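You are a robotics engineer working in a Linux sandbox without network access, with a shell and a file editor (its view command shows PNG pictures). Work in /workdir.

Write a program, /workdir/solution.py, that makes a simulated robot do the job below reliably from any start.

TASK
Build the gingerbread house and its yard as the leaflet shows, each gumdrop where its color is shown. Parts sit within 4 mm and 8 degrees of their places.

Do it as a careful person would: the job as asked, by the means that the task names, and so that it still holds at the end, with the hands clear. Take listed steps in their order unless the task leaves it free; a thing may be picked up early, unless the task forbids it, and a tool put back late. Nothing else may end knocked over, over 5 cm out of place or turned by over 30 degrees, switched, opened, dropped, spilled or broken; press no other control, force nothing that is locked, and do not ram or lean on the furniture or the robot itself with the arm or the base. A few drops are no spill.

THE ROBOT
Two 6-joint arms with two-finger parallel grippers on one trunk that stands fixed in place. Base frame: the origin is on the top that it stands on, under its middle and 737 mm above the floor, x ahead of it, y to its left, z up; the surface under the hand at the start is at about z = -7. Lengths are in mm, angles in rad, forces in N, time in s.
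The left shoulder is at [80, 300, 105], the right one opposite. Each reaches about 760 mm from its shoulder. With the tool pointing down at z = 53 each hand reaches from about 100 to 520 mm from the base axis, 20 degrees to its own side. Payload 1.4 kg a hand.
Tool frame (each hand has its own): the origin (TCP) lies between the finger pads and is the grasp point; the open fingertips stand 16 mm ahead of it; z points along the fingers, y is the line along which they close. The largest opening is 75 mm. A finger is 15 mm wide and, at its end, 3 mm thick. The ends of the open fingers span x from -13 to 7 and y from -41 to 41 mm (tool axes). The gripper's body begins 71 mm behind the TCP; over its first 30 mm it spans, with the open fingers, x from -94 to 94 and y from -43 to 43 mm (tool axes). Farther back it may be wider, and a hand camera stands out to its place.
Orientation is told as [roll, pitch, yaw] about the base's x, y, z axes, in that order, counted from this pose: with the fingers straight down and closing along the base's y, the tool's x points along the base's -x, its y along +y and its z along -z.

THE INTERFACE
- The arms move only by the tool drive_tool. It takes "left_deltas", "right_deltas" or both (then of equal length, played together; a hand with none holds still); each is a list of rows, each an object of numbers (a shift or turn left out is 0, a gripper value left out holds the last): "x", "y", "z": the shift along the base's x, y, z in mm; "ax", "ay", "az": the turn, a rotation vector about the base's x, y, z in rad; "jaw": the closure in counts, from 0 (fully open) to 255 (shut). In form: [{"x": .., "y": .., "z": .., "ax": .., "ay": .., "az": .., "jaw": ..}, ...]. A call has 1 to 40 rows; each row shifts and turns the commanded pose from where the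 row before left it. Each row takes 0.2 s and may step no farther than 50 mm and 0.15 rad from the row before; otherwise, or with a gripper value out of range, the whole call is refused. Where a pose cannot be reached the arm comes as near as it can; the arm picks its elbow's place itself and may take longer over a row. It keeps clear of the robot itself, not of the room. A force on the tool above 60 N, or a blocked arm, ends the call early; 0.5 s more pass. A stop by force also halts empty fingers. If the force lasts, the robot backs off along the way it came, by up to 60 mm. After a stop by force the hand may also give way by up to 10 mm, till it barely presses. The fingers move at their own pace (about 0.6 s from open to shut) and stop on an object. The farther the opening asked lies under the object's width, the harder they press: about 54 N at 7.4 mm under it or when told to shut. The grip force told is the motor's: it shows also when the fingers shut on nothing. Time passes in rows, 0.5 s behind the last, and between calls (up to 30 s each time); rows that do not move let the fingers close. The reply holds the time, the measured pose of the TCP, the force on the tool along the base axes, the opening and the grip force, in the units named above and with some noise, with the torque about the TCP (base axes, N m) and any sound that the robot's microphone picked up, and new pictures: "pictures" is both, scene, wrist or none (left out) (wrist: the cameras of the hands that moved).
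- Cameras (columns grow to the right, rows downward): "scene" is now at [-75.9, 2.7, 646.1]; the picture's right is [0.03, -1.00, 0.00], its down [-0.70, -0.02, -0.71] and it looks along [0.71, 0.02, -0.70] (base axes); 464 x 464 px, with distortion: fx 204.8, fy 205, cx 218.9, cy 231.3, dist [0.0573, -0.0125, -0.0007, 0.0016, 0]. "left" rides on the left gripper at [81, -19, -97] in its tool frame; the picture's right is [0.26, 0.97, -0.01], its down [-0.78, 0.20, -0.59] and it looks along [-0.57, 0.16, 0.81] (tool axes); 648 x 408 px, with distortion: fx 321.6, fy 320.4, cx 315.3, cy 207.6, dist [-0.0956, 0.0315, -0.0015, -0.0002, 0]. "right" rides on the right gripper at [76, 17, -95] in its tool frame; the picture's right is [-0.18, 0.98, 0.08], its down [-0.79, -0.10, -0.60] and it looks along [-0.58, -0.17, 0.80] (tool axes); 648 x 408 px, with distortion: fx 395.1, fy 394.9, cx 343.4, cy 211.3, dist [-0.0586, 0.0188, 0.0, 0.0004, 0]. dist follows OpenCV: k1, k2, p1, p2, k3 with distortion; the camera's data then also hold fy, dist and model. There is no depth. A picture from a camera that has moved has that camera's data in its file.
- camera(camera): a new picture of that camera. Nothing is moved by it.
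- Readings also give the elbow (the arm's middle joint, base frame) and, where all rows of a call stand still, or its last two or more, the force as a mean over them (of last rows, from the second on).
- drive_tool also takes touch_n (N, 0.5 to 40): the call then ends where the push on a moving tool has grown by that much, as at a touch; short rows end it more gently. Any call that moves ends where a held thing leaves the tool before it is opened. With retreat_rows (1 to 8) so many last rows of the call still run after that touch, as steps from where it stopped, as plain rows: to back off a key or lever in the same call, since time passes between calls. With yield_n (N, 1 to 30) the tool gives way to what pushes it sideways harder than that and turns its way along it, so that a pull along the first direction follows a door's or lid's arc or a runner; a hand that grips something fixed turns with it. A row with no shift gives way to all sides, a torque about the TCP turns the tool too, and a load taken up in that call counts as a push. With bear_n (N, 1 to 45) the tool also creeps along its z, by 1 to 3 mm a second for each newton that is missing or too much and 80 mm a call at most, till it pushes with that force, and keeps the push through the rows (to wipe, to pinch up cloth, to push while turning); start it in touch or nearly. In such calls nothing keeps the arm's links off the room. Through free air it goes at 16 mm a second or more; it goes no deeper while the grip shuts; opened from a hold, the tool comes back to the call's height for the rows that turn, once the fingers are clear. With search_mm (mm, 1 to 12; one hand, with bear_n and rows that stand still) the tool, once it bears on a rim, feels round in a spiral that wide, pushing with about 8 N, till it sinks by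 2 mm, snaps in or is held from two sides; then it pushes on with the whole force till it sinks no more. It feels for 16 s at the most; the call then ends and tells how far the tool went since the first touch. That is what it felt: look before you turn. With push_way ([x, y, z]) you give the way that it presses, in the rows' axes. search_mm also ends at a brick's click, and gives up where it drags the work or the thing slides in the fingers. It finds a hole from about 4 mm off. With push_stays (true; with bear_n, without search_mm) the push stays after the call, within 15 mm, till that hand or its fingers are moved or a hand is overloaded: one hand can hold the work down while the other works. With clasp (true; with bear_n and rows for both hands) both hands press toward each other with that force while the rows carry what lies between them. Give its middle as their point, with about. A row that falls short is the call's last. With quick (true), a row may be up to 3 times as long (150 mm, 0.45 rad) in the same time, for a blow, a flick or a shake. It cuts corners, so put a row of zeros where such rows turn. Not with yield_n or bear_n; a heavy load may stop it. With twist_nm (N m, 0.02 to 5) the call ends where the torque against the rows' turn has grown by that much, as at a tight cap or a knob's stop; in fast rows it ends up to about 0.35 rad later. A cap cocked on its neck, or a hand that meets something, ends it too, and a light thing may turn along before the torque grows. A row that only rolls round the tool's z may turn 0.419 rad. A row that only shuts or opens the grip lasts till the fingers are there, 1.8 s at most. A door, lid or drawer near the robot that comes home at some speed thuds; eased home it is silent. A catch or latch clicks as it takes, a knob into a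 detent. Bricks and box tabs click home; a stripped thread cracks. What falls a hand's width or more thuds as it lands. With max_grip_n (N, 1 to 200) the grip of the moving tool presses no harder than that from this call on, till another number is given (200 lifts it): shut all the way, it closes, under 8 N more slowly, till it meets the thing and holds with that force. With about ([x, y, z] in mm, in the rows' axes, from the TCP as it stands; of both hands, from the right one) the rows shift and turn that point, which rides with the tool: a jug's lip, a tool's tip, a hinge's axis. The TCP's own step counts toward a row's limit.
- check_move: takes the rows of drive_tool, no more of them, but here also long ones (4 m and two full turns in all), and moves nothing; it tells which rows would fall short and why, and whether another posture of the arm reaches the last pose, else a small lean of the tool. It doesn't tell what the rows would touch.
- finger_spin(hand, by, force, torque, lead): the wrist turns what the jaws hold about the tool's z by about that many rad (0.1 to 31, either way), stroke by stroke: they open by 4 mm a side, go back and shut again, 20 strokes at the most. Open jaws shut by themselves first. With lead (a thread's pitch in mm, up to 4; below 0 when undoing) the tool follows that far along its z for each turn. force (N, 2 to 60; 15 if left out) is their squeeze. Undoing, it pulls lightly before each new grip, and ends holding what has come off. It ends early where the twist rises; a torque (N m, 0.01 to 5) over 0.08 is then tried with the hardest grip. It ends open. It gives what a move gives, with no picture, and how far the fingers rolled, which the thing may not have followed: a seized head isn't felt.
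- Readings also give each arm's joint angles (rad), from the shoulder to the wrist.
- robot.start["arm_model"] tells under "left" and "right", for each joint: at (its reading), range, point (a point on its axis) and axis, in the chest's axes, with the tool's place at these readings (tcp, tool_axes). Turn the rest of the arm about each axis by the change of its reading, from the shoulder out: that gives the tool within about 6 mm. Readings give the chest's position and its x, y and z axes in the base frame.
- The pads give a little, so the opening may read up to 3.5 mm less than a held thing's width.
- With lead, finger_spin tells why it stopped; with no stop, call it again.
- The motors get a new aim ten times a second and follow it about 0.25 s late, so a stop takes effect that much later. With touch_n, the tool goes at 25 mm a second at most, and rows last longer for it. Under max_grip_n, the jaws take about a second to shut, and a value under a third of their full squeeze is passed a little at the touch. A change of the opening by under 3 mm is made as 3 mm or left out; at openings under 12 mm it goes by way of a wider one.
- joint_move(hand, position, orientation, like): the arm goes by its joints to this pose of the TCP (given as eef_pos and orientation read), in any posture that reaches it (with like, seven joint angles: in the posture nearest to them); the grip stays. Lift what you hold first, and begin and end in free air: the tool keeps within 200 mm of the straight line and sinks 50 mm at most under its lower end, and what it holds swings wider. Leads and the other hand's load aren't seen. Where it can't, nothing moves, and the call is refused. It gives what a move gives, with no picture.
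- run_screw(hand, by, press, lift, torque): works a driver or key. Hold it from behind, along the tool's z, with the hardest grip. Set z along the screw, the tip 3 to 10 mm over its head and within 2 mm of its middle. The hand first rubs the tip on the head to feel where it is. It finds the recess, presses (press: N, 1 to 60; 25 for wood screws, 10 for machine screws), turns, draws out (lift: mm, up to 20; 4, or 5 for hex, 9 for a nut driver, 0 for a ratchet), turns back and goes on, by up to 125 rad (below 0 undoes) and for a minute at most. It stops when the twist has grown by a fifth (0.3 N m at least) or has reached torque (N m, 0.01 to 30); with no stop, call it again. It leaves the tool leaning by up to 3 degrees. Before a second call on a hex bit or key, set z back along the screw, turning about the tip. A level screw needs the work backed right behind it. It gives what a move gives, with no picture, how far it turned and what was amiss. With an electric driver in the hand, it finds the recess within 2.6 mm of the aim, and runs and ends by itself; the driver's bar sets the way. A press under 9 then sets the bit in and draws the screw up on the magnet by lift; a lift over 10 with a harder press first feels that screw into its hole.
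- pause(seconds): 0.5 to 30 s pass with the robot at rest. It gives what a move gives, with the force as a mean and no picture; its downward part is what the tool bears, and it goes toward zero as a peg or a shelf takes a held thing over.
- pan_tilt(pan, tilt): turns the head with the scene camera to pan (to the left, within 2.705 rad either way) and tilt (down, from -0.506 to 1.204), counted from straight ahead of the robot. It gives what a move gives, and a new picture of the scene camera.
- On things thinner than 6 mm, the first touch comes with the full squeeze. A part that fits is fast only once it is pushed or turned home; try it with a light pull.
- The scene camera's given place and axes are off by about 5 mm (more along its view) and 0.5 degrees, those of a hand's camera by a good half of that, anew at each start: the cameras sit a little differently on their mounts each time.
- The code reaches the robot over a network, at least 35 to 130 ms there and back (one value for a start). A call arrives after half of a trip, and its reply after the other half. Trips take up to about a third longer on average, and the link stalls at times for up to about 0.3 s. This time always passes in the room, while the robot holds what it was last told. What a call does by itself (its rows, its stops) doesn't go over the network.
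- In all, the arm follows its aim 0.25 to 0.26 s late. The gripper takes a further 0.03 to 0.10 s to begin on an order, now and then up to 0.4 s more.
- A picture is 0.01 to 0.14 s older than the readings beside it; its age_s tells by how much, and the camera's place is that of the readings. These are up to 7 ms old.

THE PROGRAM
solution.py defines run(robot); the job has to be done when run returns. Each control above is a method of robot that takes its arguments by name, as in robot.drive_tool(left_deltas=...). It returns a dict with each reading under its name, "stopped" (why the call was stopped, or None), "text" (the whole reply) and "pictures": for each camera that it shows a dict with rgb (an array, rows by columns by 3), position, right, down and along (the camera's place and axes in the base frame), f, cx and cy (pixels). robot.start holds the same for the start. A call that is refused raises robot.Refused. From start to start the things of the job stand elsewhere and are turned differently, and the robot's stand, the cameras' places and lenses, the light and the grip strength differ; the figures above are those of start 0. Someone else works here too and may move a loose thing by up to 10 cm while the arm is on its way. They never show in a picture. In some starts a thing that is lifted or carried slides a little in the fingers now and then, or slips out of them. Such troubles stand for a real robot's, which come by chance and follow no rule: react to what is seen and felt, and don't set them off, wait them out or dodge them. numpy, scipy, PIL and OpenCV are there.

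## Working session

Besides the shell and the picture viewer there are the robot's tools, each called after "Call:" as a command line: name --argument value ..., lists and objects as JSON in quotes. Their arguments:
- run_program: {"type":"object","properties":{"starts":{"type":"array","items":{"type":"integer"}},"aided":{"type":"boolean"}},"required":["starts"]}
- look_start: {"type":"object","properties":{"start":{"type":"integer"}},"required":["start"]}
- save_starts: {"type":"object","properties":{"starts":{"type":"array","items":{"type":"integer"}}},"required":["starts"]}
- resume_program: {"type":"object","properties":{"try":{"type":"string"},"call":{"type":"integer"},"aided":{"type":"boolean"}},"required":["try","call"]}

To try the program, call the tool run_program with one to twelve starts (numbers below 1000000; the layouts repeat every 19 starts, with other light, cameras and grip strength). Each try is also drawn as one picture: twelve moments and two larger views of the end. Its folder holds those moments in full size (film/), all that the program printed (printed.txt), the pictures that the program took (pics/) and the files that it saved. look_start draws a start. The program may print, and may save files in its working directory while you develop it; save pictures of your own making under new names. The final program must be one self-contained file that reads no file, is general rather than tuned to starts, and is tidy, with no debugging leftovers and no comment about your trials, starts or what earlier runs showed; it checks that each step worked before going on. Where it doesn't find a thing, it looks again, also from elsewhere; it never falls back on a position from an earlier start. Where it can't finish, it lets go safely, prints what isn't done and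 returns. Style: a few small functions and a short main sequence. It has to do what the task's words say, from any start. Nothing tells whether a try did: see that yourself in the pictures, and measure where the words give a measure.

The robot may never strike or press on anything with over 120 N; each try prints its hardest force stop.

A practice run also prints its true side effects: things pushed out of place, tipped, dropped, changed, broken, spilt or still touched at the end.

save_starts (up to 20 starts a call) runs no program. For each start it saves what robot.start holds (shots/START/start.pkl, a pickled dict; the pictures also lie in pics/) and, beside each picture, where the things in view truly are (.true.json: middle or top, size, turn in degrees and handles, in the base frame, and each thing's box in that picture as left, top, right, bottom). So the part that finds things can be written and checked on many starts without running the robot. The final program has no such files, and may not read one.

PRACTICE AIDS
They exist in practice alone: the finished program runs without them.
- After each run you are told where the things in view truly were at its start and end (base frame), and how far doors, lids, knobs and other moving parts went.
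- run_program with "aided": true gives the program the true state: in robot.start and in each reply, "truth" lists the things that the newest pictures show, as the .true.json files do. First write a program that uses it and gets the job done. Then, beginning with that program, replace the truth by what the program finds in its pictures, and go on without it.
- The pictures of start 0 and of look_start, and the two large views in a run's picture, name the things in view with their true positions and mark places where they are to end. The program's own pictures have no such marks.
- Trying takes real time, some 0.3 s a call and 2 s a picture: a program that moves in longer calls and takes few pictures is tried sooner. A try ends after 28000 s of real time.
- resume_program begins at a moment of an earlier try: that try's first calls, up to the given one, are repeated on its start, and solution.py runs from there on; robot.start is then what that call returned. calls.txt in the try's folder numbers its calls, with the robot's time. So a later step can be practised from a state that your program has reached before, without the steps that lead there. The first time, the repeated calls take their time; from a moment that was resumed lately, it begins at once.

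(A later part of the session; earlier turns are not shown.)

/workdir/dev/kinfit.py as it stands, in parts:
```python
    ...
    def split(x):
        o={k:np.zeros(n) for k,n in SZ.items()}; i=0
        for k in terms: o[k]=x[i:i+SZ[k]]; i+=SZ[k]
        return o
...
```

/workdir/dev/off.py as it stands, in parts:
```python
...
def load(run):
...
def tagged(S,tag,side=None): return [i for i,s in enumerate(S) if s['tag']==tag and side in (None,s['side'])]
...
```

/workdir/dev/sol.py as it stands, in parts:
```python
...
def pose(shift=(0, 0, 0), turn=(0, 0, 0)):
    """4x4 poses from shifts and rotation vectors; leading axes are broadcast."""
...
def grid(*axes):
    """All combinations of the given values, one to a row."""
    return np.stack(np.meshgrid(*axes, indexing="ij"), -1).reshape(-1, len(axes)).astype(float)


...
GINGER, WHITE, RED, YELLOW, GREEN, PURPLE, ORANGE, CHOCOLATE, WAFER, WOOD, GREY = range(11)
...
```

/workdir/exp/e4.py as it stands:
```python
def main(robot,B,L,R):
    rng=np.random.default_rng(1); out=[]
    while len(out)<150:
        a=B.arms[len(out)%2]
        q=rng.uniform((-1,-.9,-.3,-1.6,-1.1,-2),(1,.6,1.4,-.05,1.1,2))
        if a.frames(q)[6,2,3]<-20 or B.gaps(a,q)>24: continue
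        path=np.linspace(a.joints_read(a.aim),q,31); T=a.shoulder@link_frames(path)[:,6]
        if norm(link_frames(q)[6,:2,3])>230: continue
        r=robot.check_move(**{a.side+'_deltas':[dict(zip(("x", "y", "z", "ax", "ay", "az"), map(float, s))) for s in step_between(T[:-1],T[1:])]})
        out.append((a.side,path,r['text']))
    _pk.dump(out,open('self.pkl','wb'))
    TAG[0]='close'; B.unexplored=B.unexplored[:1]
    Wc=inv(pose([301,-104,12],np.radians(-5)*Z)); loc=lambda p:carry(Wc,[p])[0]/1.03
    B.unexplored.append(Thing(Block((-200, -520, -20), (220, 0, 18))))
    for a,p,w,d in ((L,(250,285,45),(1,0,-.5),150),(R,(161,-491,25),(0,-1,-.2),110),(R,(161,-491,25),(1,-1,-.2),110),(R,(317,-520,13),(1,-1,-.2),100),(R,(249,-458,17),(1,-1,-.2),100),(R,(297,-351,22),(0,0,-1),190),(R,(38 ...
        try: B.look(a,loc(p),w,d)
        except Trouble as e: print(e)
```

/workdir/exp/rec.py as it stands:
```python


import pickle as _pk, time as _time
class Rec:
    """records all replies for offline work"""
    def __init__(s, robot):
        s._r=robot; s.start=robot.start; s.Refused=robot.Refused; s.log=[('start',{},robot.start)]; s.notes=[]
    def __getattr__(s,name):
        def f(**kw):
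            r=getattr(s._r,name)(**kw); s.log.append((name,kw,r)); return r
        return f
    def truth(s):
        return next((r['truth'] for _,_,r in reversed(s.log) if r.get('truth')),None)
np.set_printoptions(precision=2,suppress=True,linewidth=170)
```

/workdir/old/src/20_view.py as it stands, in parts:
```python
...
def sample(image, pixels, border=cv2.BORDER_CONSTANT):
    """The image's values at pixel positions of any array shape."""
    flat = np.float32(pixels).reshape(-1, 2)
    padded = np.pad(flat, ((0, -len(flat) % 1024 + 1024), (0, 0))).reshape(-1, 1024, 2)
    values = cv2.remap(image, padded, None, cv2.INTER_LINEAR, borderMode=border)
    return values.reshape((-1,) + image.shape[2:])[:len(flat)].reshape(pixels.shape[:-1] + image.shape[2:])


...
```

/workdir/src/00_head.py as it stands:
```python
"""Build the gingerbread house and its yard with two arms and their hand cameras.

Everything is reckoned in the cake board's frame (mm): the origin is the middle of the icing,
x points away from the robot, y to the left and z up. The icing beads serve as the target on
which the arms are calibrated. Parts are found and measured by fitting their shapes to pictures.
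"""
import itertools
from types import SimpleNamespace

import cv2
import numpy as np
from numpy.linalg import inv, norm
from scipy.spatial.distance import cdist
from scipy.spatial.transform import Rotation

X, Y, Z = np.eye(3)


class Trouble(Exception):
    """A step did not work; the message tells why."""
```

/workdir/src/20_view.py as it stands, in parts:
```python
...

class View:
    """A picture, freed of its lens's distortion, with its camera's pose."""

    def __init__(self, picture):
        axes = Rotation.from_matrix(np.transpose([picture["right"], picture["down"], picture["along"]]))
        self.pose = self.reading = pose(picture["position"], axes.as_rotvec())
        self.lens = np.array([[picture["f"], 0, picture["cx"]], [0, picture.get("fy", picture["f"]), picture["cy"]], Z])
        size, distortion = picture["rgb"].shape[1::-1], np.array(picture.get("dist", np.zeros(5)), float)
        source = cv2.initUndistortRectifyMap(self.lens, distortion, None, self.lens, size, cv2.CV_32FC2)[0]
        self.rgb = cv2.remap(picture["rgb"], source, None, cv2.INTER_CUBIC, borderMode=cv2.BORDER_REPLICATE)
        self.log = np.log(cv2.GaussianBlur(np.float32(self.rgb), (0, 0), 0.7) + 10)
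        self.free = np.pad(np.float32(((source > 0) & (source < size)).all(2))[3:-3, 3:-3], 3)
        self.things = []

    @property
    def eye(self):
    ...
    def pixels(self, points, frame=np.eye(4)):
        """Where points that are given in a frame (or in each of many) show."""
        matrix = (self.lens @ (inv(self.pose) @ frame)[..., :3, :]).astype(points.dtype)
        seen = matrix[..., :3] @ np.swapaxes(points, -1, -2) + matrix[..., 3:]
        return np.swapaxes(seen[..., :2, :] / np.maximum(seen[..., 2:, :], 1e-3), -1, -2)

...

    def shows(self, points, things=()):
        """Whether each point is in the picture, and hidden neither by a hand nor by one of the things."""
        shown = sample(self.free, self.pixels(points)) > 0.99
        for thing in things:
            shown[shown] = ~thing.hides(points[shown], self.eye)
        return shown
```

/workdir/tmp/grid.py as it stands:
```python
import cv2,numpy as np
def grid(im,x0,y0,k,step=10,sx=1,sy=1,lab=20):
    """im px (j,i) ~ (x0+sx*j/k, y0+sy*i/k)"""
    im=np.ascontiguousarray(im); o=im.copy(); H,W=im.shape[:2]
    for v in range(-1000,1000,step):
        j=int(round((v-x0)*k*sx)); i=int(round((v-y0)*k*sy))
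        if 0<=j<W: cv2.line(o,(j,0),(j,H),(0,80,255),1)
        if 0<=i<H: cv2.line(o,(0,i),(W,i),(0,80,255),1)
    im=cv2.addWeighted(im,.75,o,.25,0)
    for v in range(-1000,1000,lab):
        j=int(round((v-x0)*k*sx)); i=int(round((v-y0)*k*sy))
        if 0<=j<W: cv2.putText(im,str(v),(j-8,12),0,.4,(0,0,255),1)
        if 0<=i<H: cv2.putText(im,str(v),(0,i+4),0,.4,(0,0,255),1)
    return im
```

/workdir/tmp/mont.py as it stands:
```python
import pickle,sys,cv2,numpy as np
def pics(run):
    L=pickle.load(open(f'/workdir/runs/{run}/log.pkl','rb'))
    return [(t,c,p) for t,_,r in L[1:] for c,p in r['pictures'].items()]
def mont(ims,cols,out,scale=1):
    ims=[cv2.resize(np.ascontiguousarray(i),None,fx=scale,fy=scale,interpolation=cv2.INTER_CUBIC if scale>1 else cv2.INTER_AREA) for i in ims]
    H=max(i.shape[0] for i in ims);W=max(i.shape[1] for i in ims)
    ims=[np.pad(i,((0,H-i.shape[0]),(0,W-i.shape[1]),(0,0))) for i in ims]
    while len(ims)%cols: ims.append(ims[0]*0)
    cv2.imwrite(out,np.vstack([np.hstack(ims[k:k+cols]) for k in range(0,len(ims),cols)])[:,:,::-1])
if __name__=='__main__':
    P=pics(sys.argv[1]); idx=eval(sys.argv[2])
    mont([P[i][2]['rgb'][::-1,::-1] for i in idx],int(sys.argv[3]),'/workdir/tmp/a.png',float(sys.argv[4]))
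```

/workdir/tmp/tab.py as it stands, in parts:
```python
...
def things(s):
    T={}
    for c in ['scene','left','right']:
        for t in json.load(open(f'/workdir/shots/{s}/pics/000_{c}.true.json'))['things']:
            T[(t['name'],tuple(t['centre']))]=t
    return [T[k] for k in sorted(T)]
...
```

View /workdir/tmp/m.png

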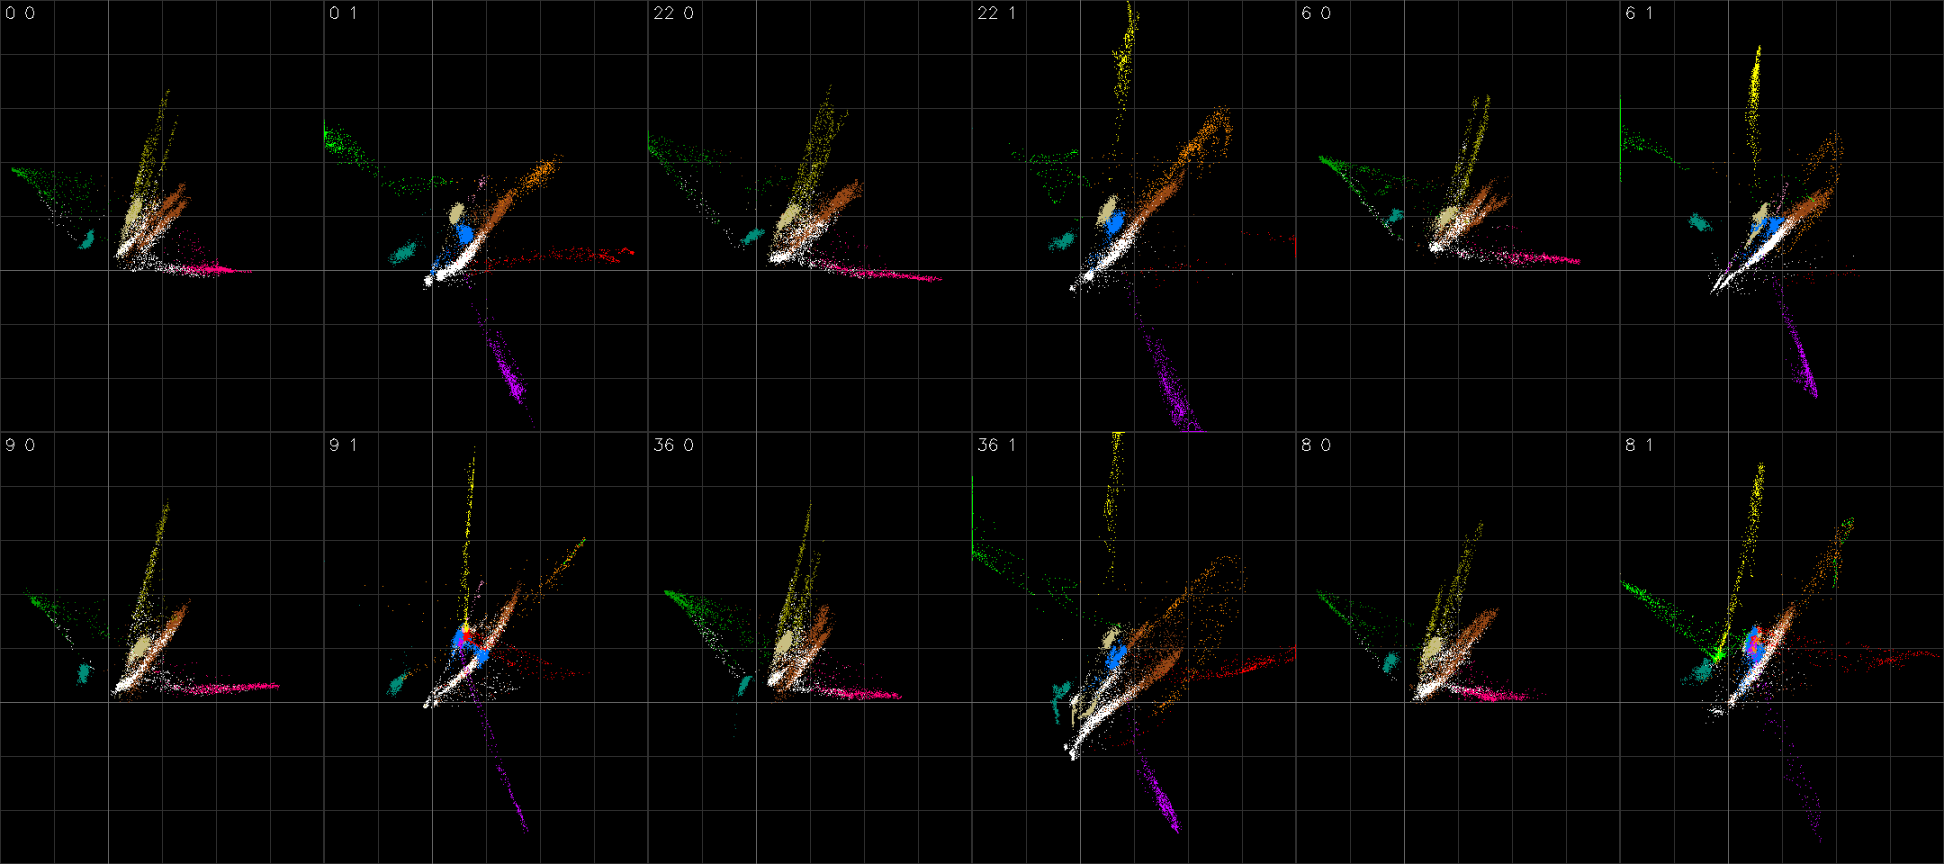

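View /workdir/tmp/a.png

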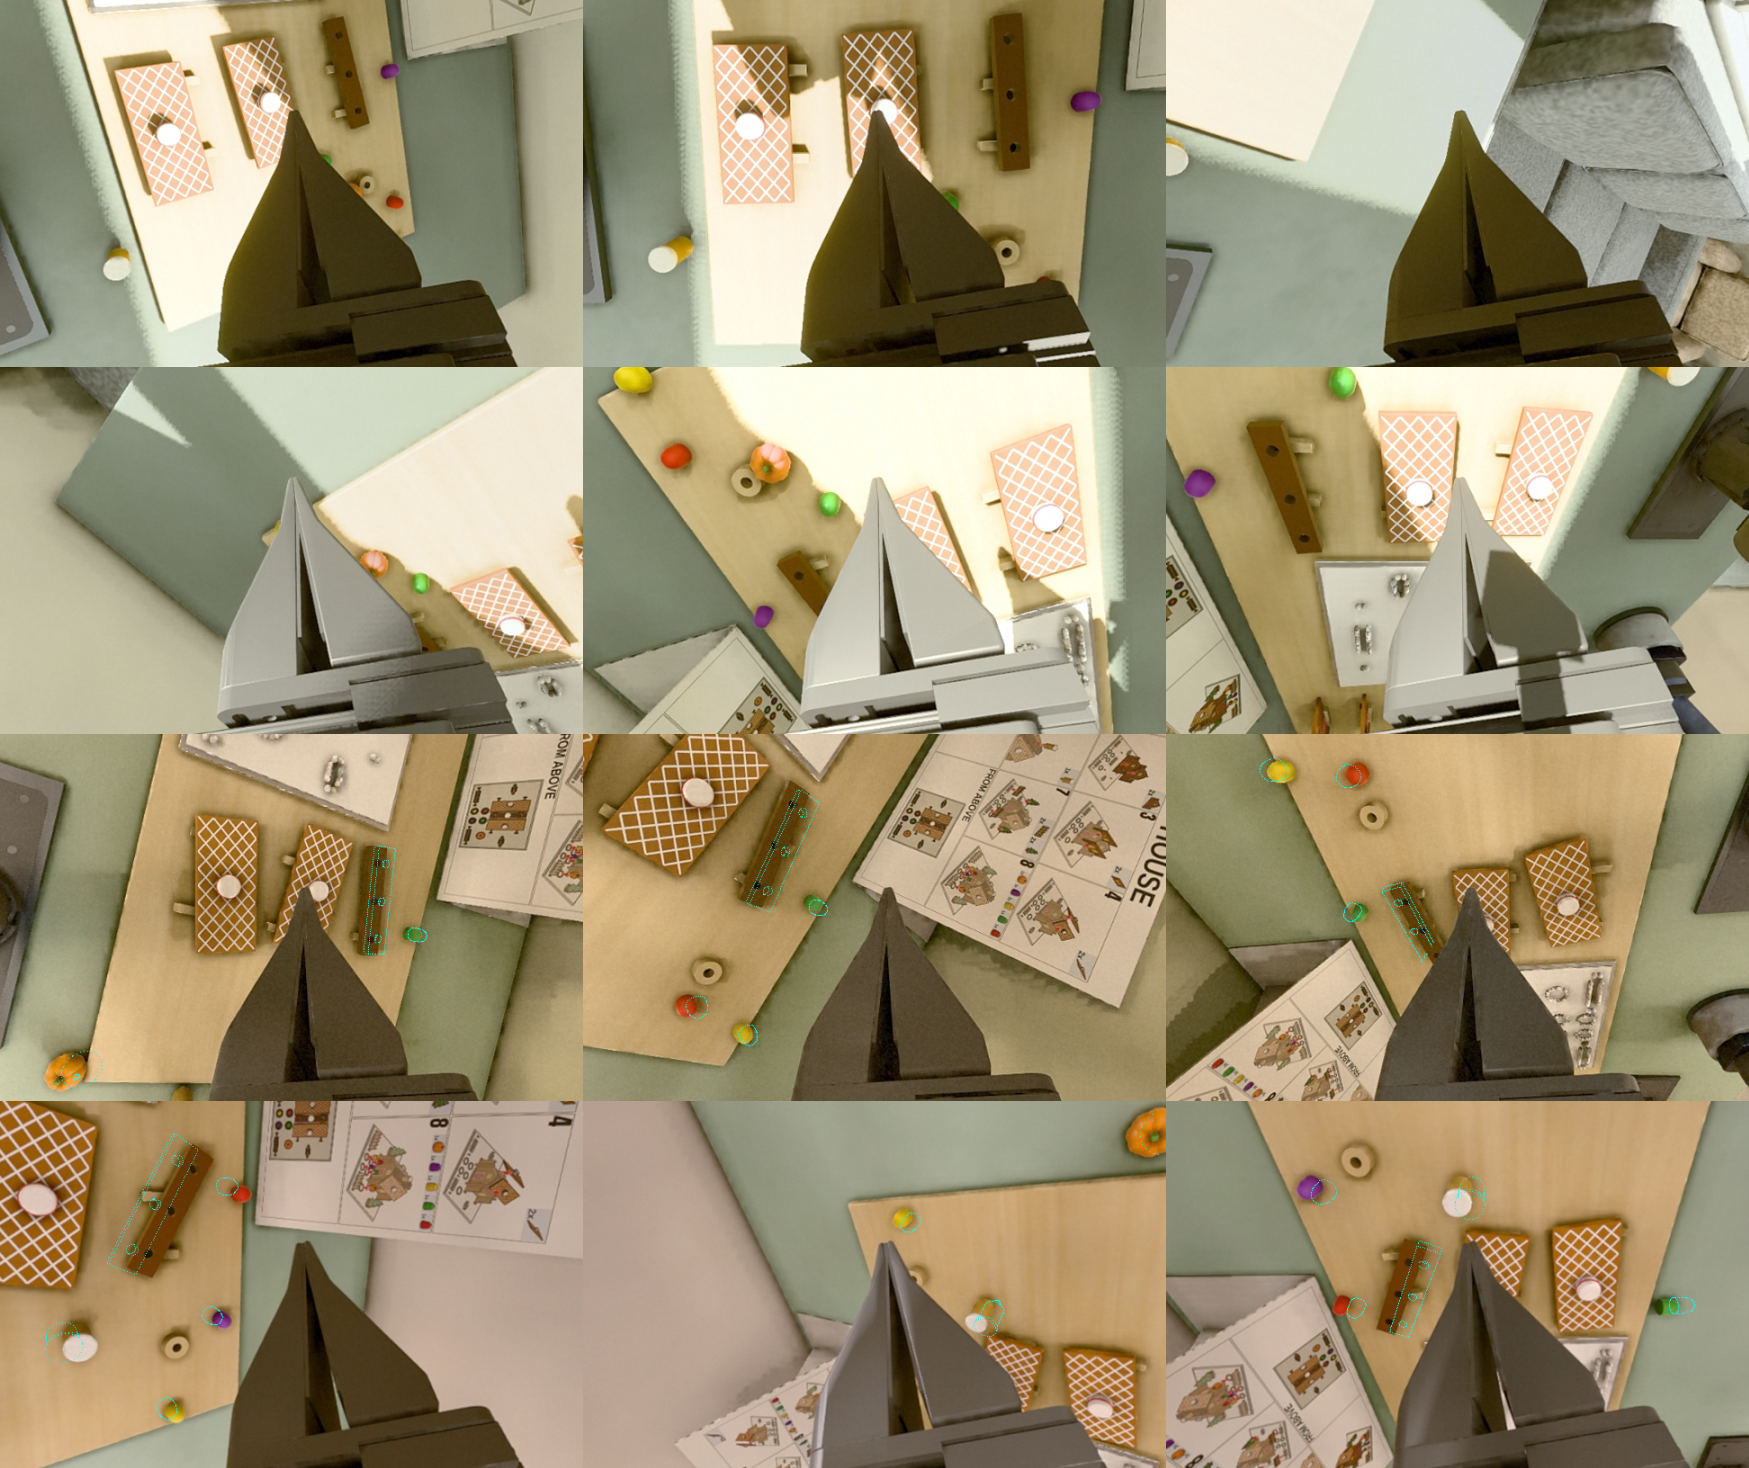

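```bash
cd /workdir && python3 - <<'E'
p='src/00_head.py'; s=open(p).read()
s=s.replace("import itertools\n","import itertools\nfrom functools import cached_property\n")
open(p,'w').write(s)
p='src/20_view.py'; s=open(p).read()
s=s.replace('''class View:
''','''def ramp(values, zero, one):
    return ((values - zero) / (one - zero)).clip(0, 1)


class View:
''')
s=s.replace('''        self.things = []

''','''        self.cast = np.zeros(3)

    @cached_property
    def colours(self):
        """For each colour of the kit, how well each pixel matches it, from 0 to 1."""
        red, green, blue = cv2.split(np.exp(self.log - np.float32(self.cast)))
        rosy, sunny, ratio = red - green, green - blue, np.log(red / green)
        brown = np.maximum(ramp(ratio, 0.27, 0.4), ramp(rosy - 0.55 * sunny.clip(0), 8, 18)) * ramp(ratio, 1, 0.75) * ramp(sunny, -15, 0)
        white = ramp(sunny, 32, 18) * ramp(rosy, -14, -6) * ramp(rosy, 35, 15) * ramp(green, 90, 130)
        return {GINGER: brown,
                CHOCOLATE: brown * (0.5 + 0.5 * ramp(rosy + sunny, 110, 80)),
                ORANGE: brown * (0.3 + 0.7 * ramp(rosy, 45, 70)),
                WHITE: np.maximum(white * (1 - 0.6 * cv2.blur(white, (121, 121))), 0.35 * ramp(abs(rosy), 25, 35)),
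                RED: np.maximum(ramp(ratio, 0.65, 0.95), ramp(rosy - 2 * sunny, 15, 45)) * ramp(sunny, -35, -15),
                YELLOW: ramp(sunny - abs(rosy), 25, 55) * ramp(rosy, -20, 0),
                WAFER: ramp(sunny, 42, 58) * ramp(rosy, 10, 22) * ramp(ratio, 0.42, 0.3),
                GREEN: np.maximum(ramp(rosy, -25, -45), ramp(ratio, -0.25, -0.45)),
                PURPLE: ramp(sunny, -15, -40) * ramp(rosy, 10, 25)}

''')
s=s.replace('''    def shows(self''','''    def unexplained(self, things):
        """The mask of the pixels that show neither a hand nor one of the things."""
        mask = self.free.copy()
        for thing in things:
            depth = (thing.middle - self.eye) @ self.pose[:3, 2]
            columns, rows = np.int32(self.pixels(thing.shape.skin[:, :3], thing.pose).clip(0, np.subtract(mask.shape[::-1], 1))).T
            dots, size = np.zeros(mask.shape, np.uint8), int(2 * self.lens[0, 0] / max(depth, 60)) * 2 + 1
            dots[rows, columns] = self.free[rows, columns]
            mask[cv2.dilate(dots, np.ones((size, size))) > 0] = 0
        return mask

    def shows(self''')
open(p,'w').write(s)
E
cat >> dev/off.py <<'E'
def casts(S,V):
    out={}
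    for side in ('left','right'):
        W=[]
        for i in tagged(S,'cake',side)[2:]:
            v=V(i); p=grid(np.arange(-100,100,10),np.arange(-120,120,10),[0]); p=p[v.shows(p)]
            W.append(np.median(sample(v.log,v.pixels(p)),0))
        W=np.array(W); out[side]=np.median(W-W.mean(1,keepdims=True),0)
    return out
def views_of(S,V,tag='survey'):
    c=casts(S,V); vs=[V(i) for i in tagged(S,tag)]
    for v in vs: v.cast=c[v.arm.side]
    return vs
PAL={GINGER:(150,80,20),WHITE:(255,255,255),RED:(255,0,0),YELLOW:(255,255,0),GREEN:(0,255,0),PURPLE:(200,0,255),ORANGE:(255,140,0),CHOCOLATE:(0,80,255),WAFER:(255,150,200)}
def classes(v):
    ks=[RED,GREEN,PURPLE,YELLOW,ORANGE,WAFER,WHITE,CHOCOLATE,GINGER]; M=np.stack([v.colours[k] for k in ks]); 
    return np.uint8(np.array([PAL[k] for k in ks])[M.argmax(0)]*(M.max(0)*v.free)[...,None])
E
./mk.sh exp/rec.py exp/common.py exp/e4.py; cat > tmp/t4.py <<'E'
import sys,time; sys.path.insert(0,'dev')
from off import *
ims=[]
for st,ks in ((36,(2,10,14)),(8,(0,12)),(9,(3,14)),(6,(2,14)),(0,(5,10)),(22,(6,))):
    B,S,V=load(f'013_start{st}'); vs=views_of(S,V)
    for k in ks: ims+=[vs[k].rgb,classes(vs[k])]
mont(ims,6,'tmp/a.png',.5)
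E
OMP_NUM_THREADS=1 python3 tmp/t4.py
```

```text
(no output)
```

View /workdir/tmp/a.png

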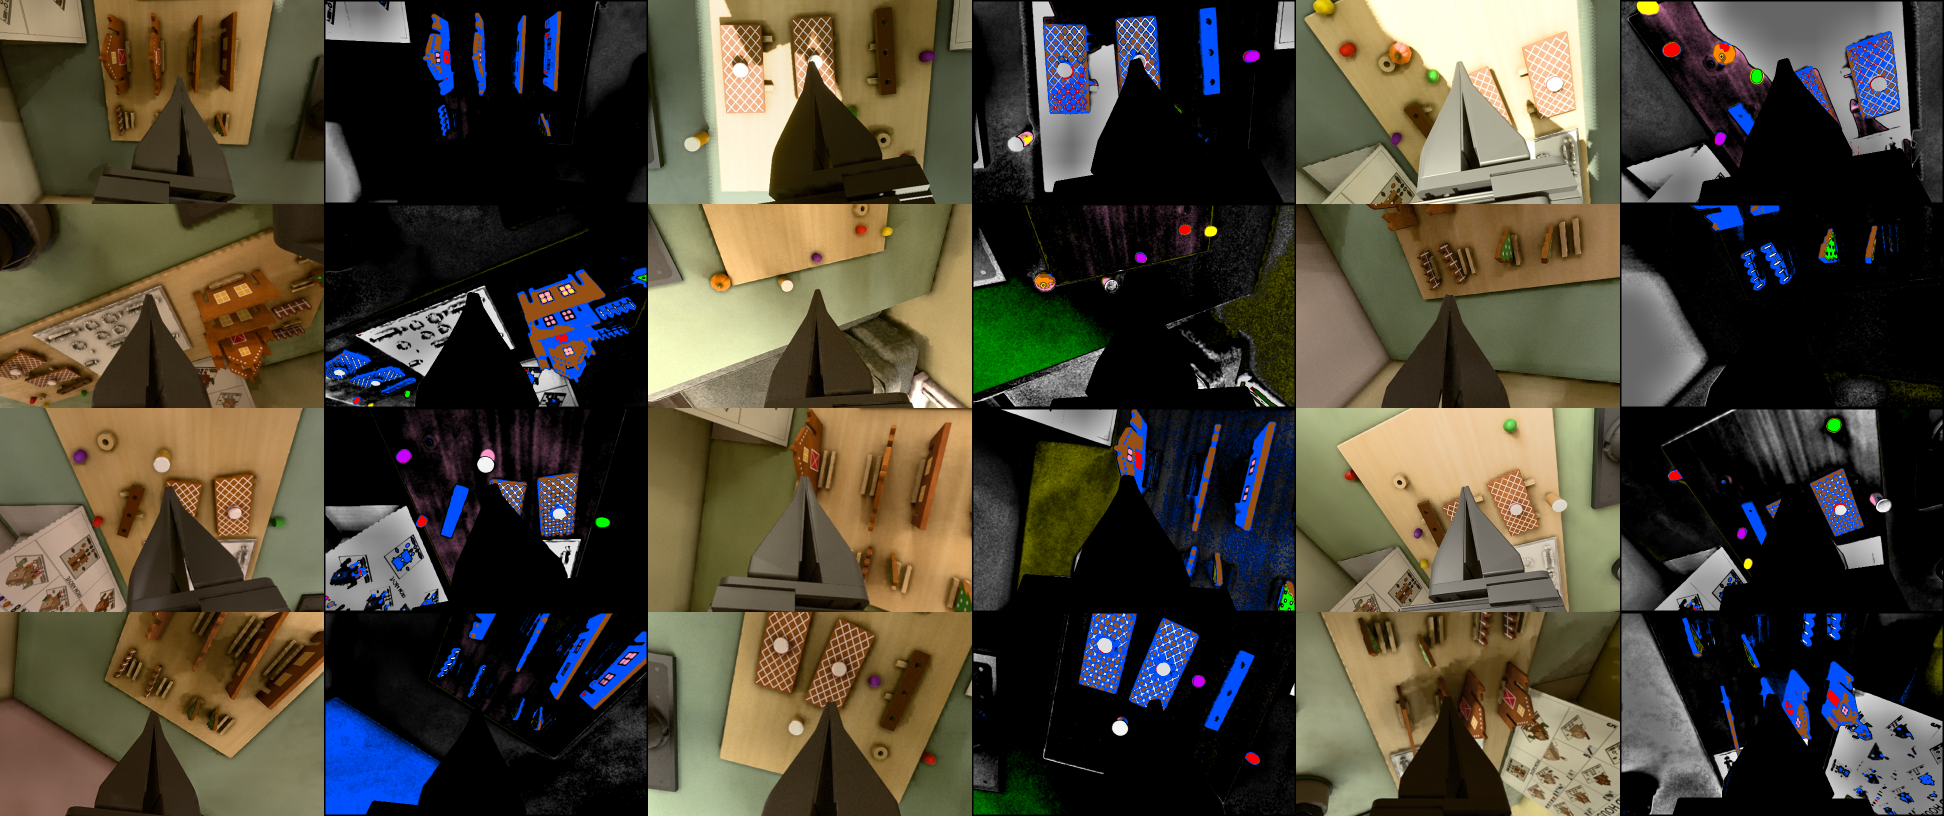

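```bash
cd /workdir && cat > tmp/t5.py <<'E'
import sys,time; sys.path.insert(0,'dev')
from off import *
D=np.load('tmp/col.npy')
for st in (0,22,6,9,36,8):
    B,S,V=load(f'013_start{st}')
    for side in ('left','right'):
        out=[]
        for tag in ('cake','survey'):
            o=[]
            for v in views_of(S,V,tag):
                if v.arm.side!=side: continue
                p=grid(np.arange(-115,180,8),np.arange(-410,411,8),[-8]); p=p[(abs(p[:,1])>140)|(p[:,0]>125)]; p=p[v.shows(p)]
                if len(p)<60: continue
                c=np.exp(sample(v.log,v.pixels(p))-v.cast); o.append(np.median((c[:,0]-c[:,1])/(c[:,1]-c[:,2])))
            out.append(np.percentile(o,[0,50,100]))
        d=np.exp(D[(D[:,3]==(0 if side=='left' else 7))&(D[:,4]==st)&(D[:,5]==(side=='right'))][:,:3])
        w=np.exp(D[(D[:,3]==9)&(D[:,4]==st)&(D[:,5]==(side=='right'))][:,:3])
        f=lambda d:(d[:,0]-d[:,1])-out[0][1]*(d[:,1]-d[:,2])
        print(st,side,*out,'ginger',np.percentile(f(d),[20,50,80]).round(),'wood',np.percentile(f(w),[5,50,95]).round())
E
OMP_NUM_THREADS=1 python3 tmp/t5.py
```

```text
0 left [0.46 0.48 0.51] [0.46 0.47 0.52] ginger [12. 19. 22.] wood [-4. -1.  2.]
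0 right [0.45 0.48 0.89] [0.43 0.45 0.5 ] ginger [10. 12. 13.] wood [-4. -2.  1.]
22 left [0.59 0.63 0.67] [0.59 0.63 0.74] ginger [15. 22. 26.] wood [-4. -1.  4.]
22 right [0.48 0.49 0.68] [0.46 0.46 0.5 ] ginger [ 7.  9. 10.] wood [-4. -1.  2.]
6 left [0.77 0.82 1.11] [0.81 0.85 0.96] ginger [ 9. 12. 20.] wood [-5. -0.  3.]
6 right [0.62 0.64 0.69] [0.56 0.65 0.73] ginger [11. 12. 13.] wood [-4.  0.  4.]
9 left [0.62 0.64 0.67] [0.6  0.64 0.78] ginger [ 7.  9. 11.] wood [-4. -1.  3.]
9 right [0.48 0.51 0.55] [0.46 0.49 0.52] ginger [-4. -2. 18.] wood [-3. -1. 17.]
36 left [0.3  0.51 0.72] [0.5  0.52 0.55] ginger [12. 16. 21.] wood [-4. -1.  2.]
36 right [0.45 0.5  0.74] [-0.85  0.47  0.5 ] ginger [ 9. 10. 11.] wood [-4.  0. 10.]
8 left [0.56 0.6  0.65] [0.54 0.57 0.63] ginger [12. 16. 20.] wood [-5. -2.  3.]
8 right [0.43 0.45 0.56] [0.42 0.43 0.45] ginger [-4.  1.  5.] wood [-5. -1.  7.]
```

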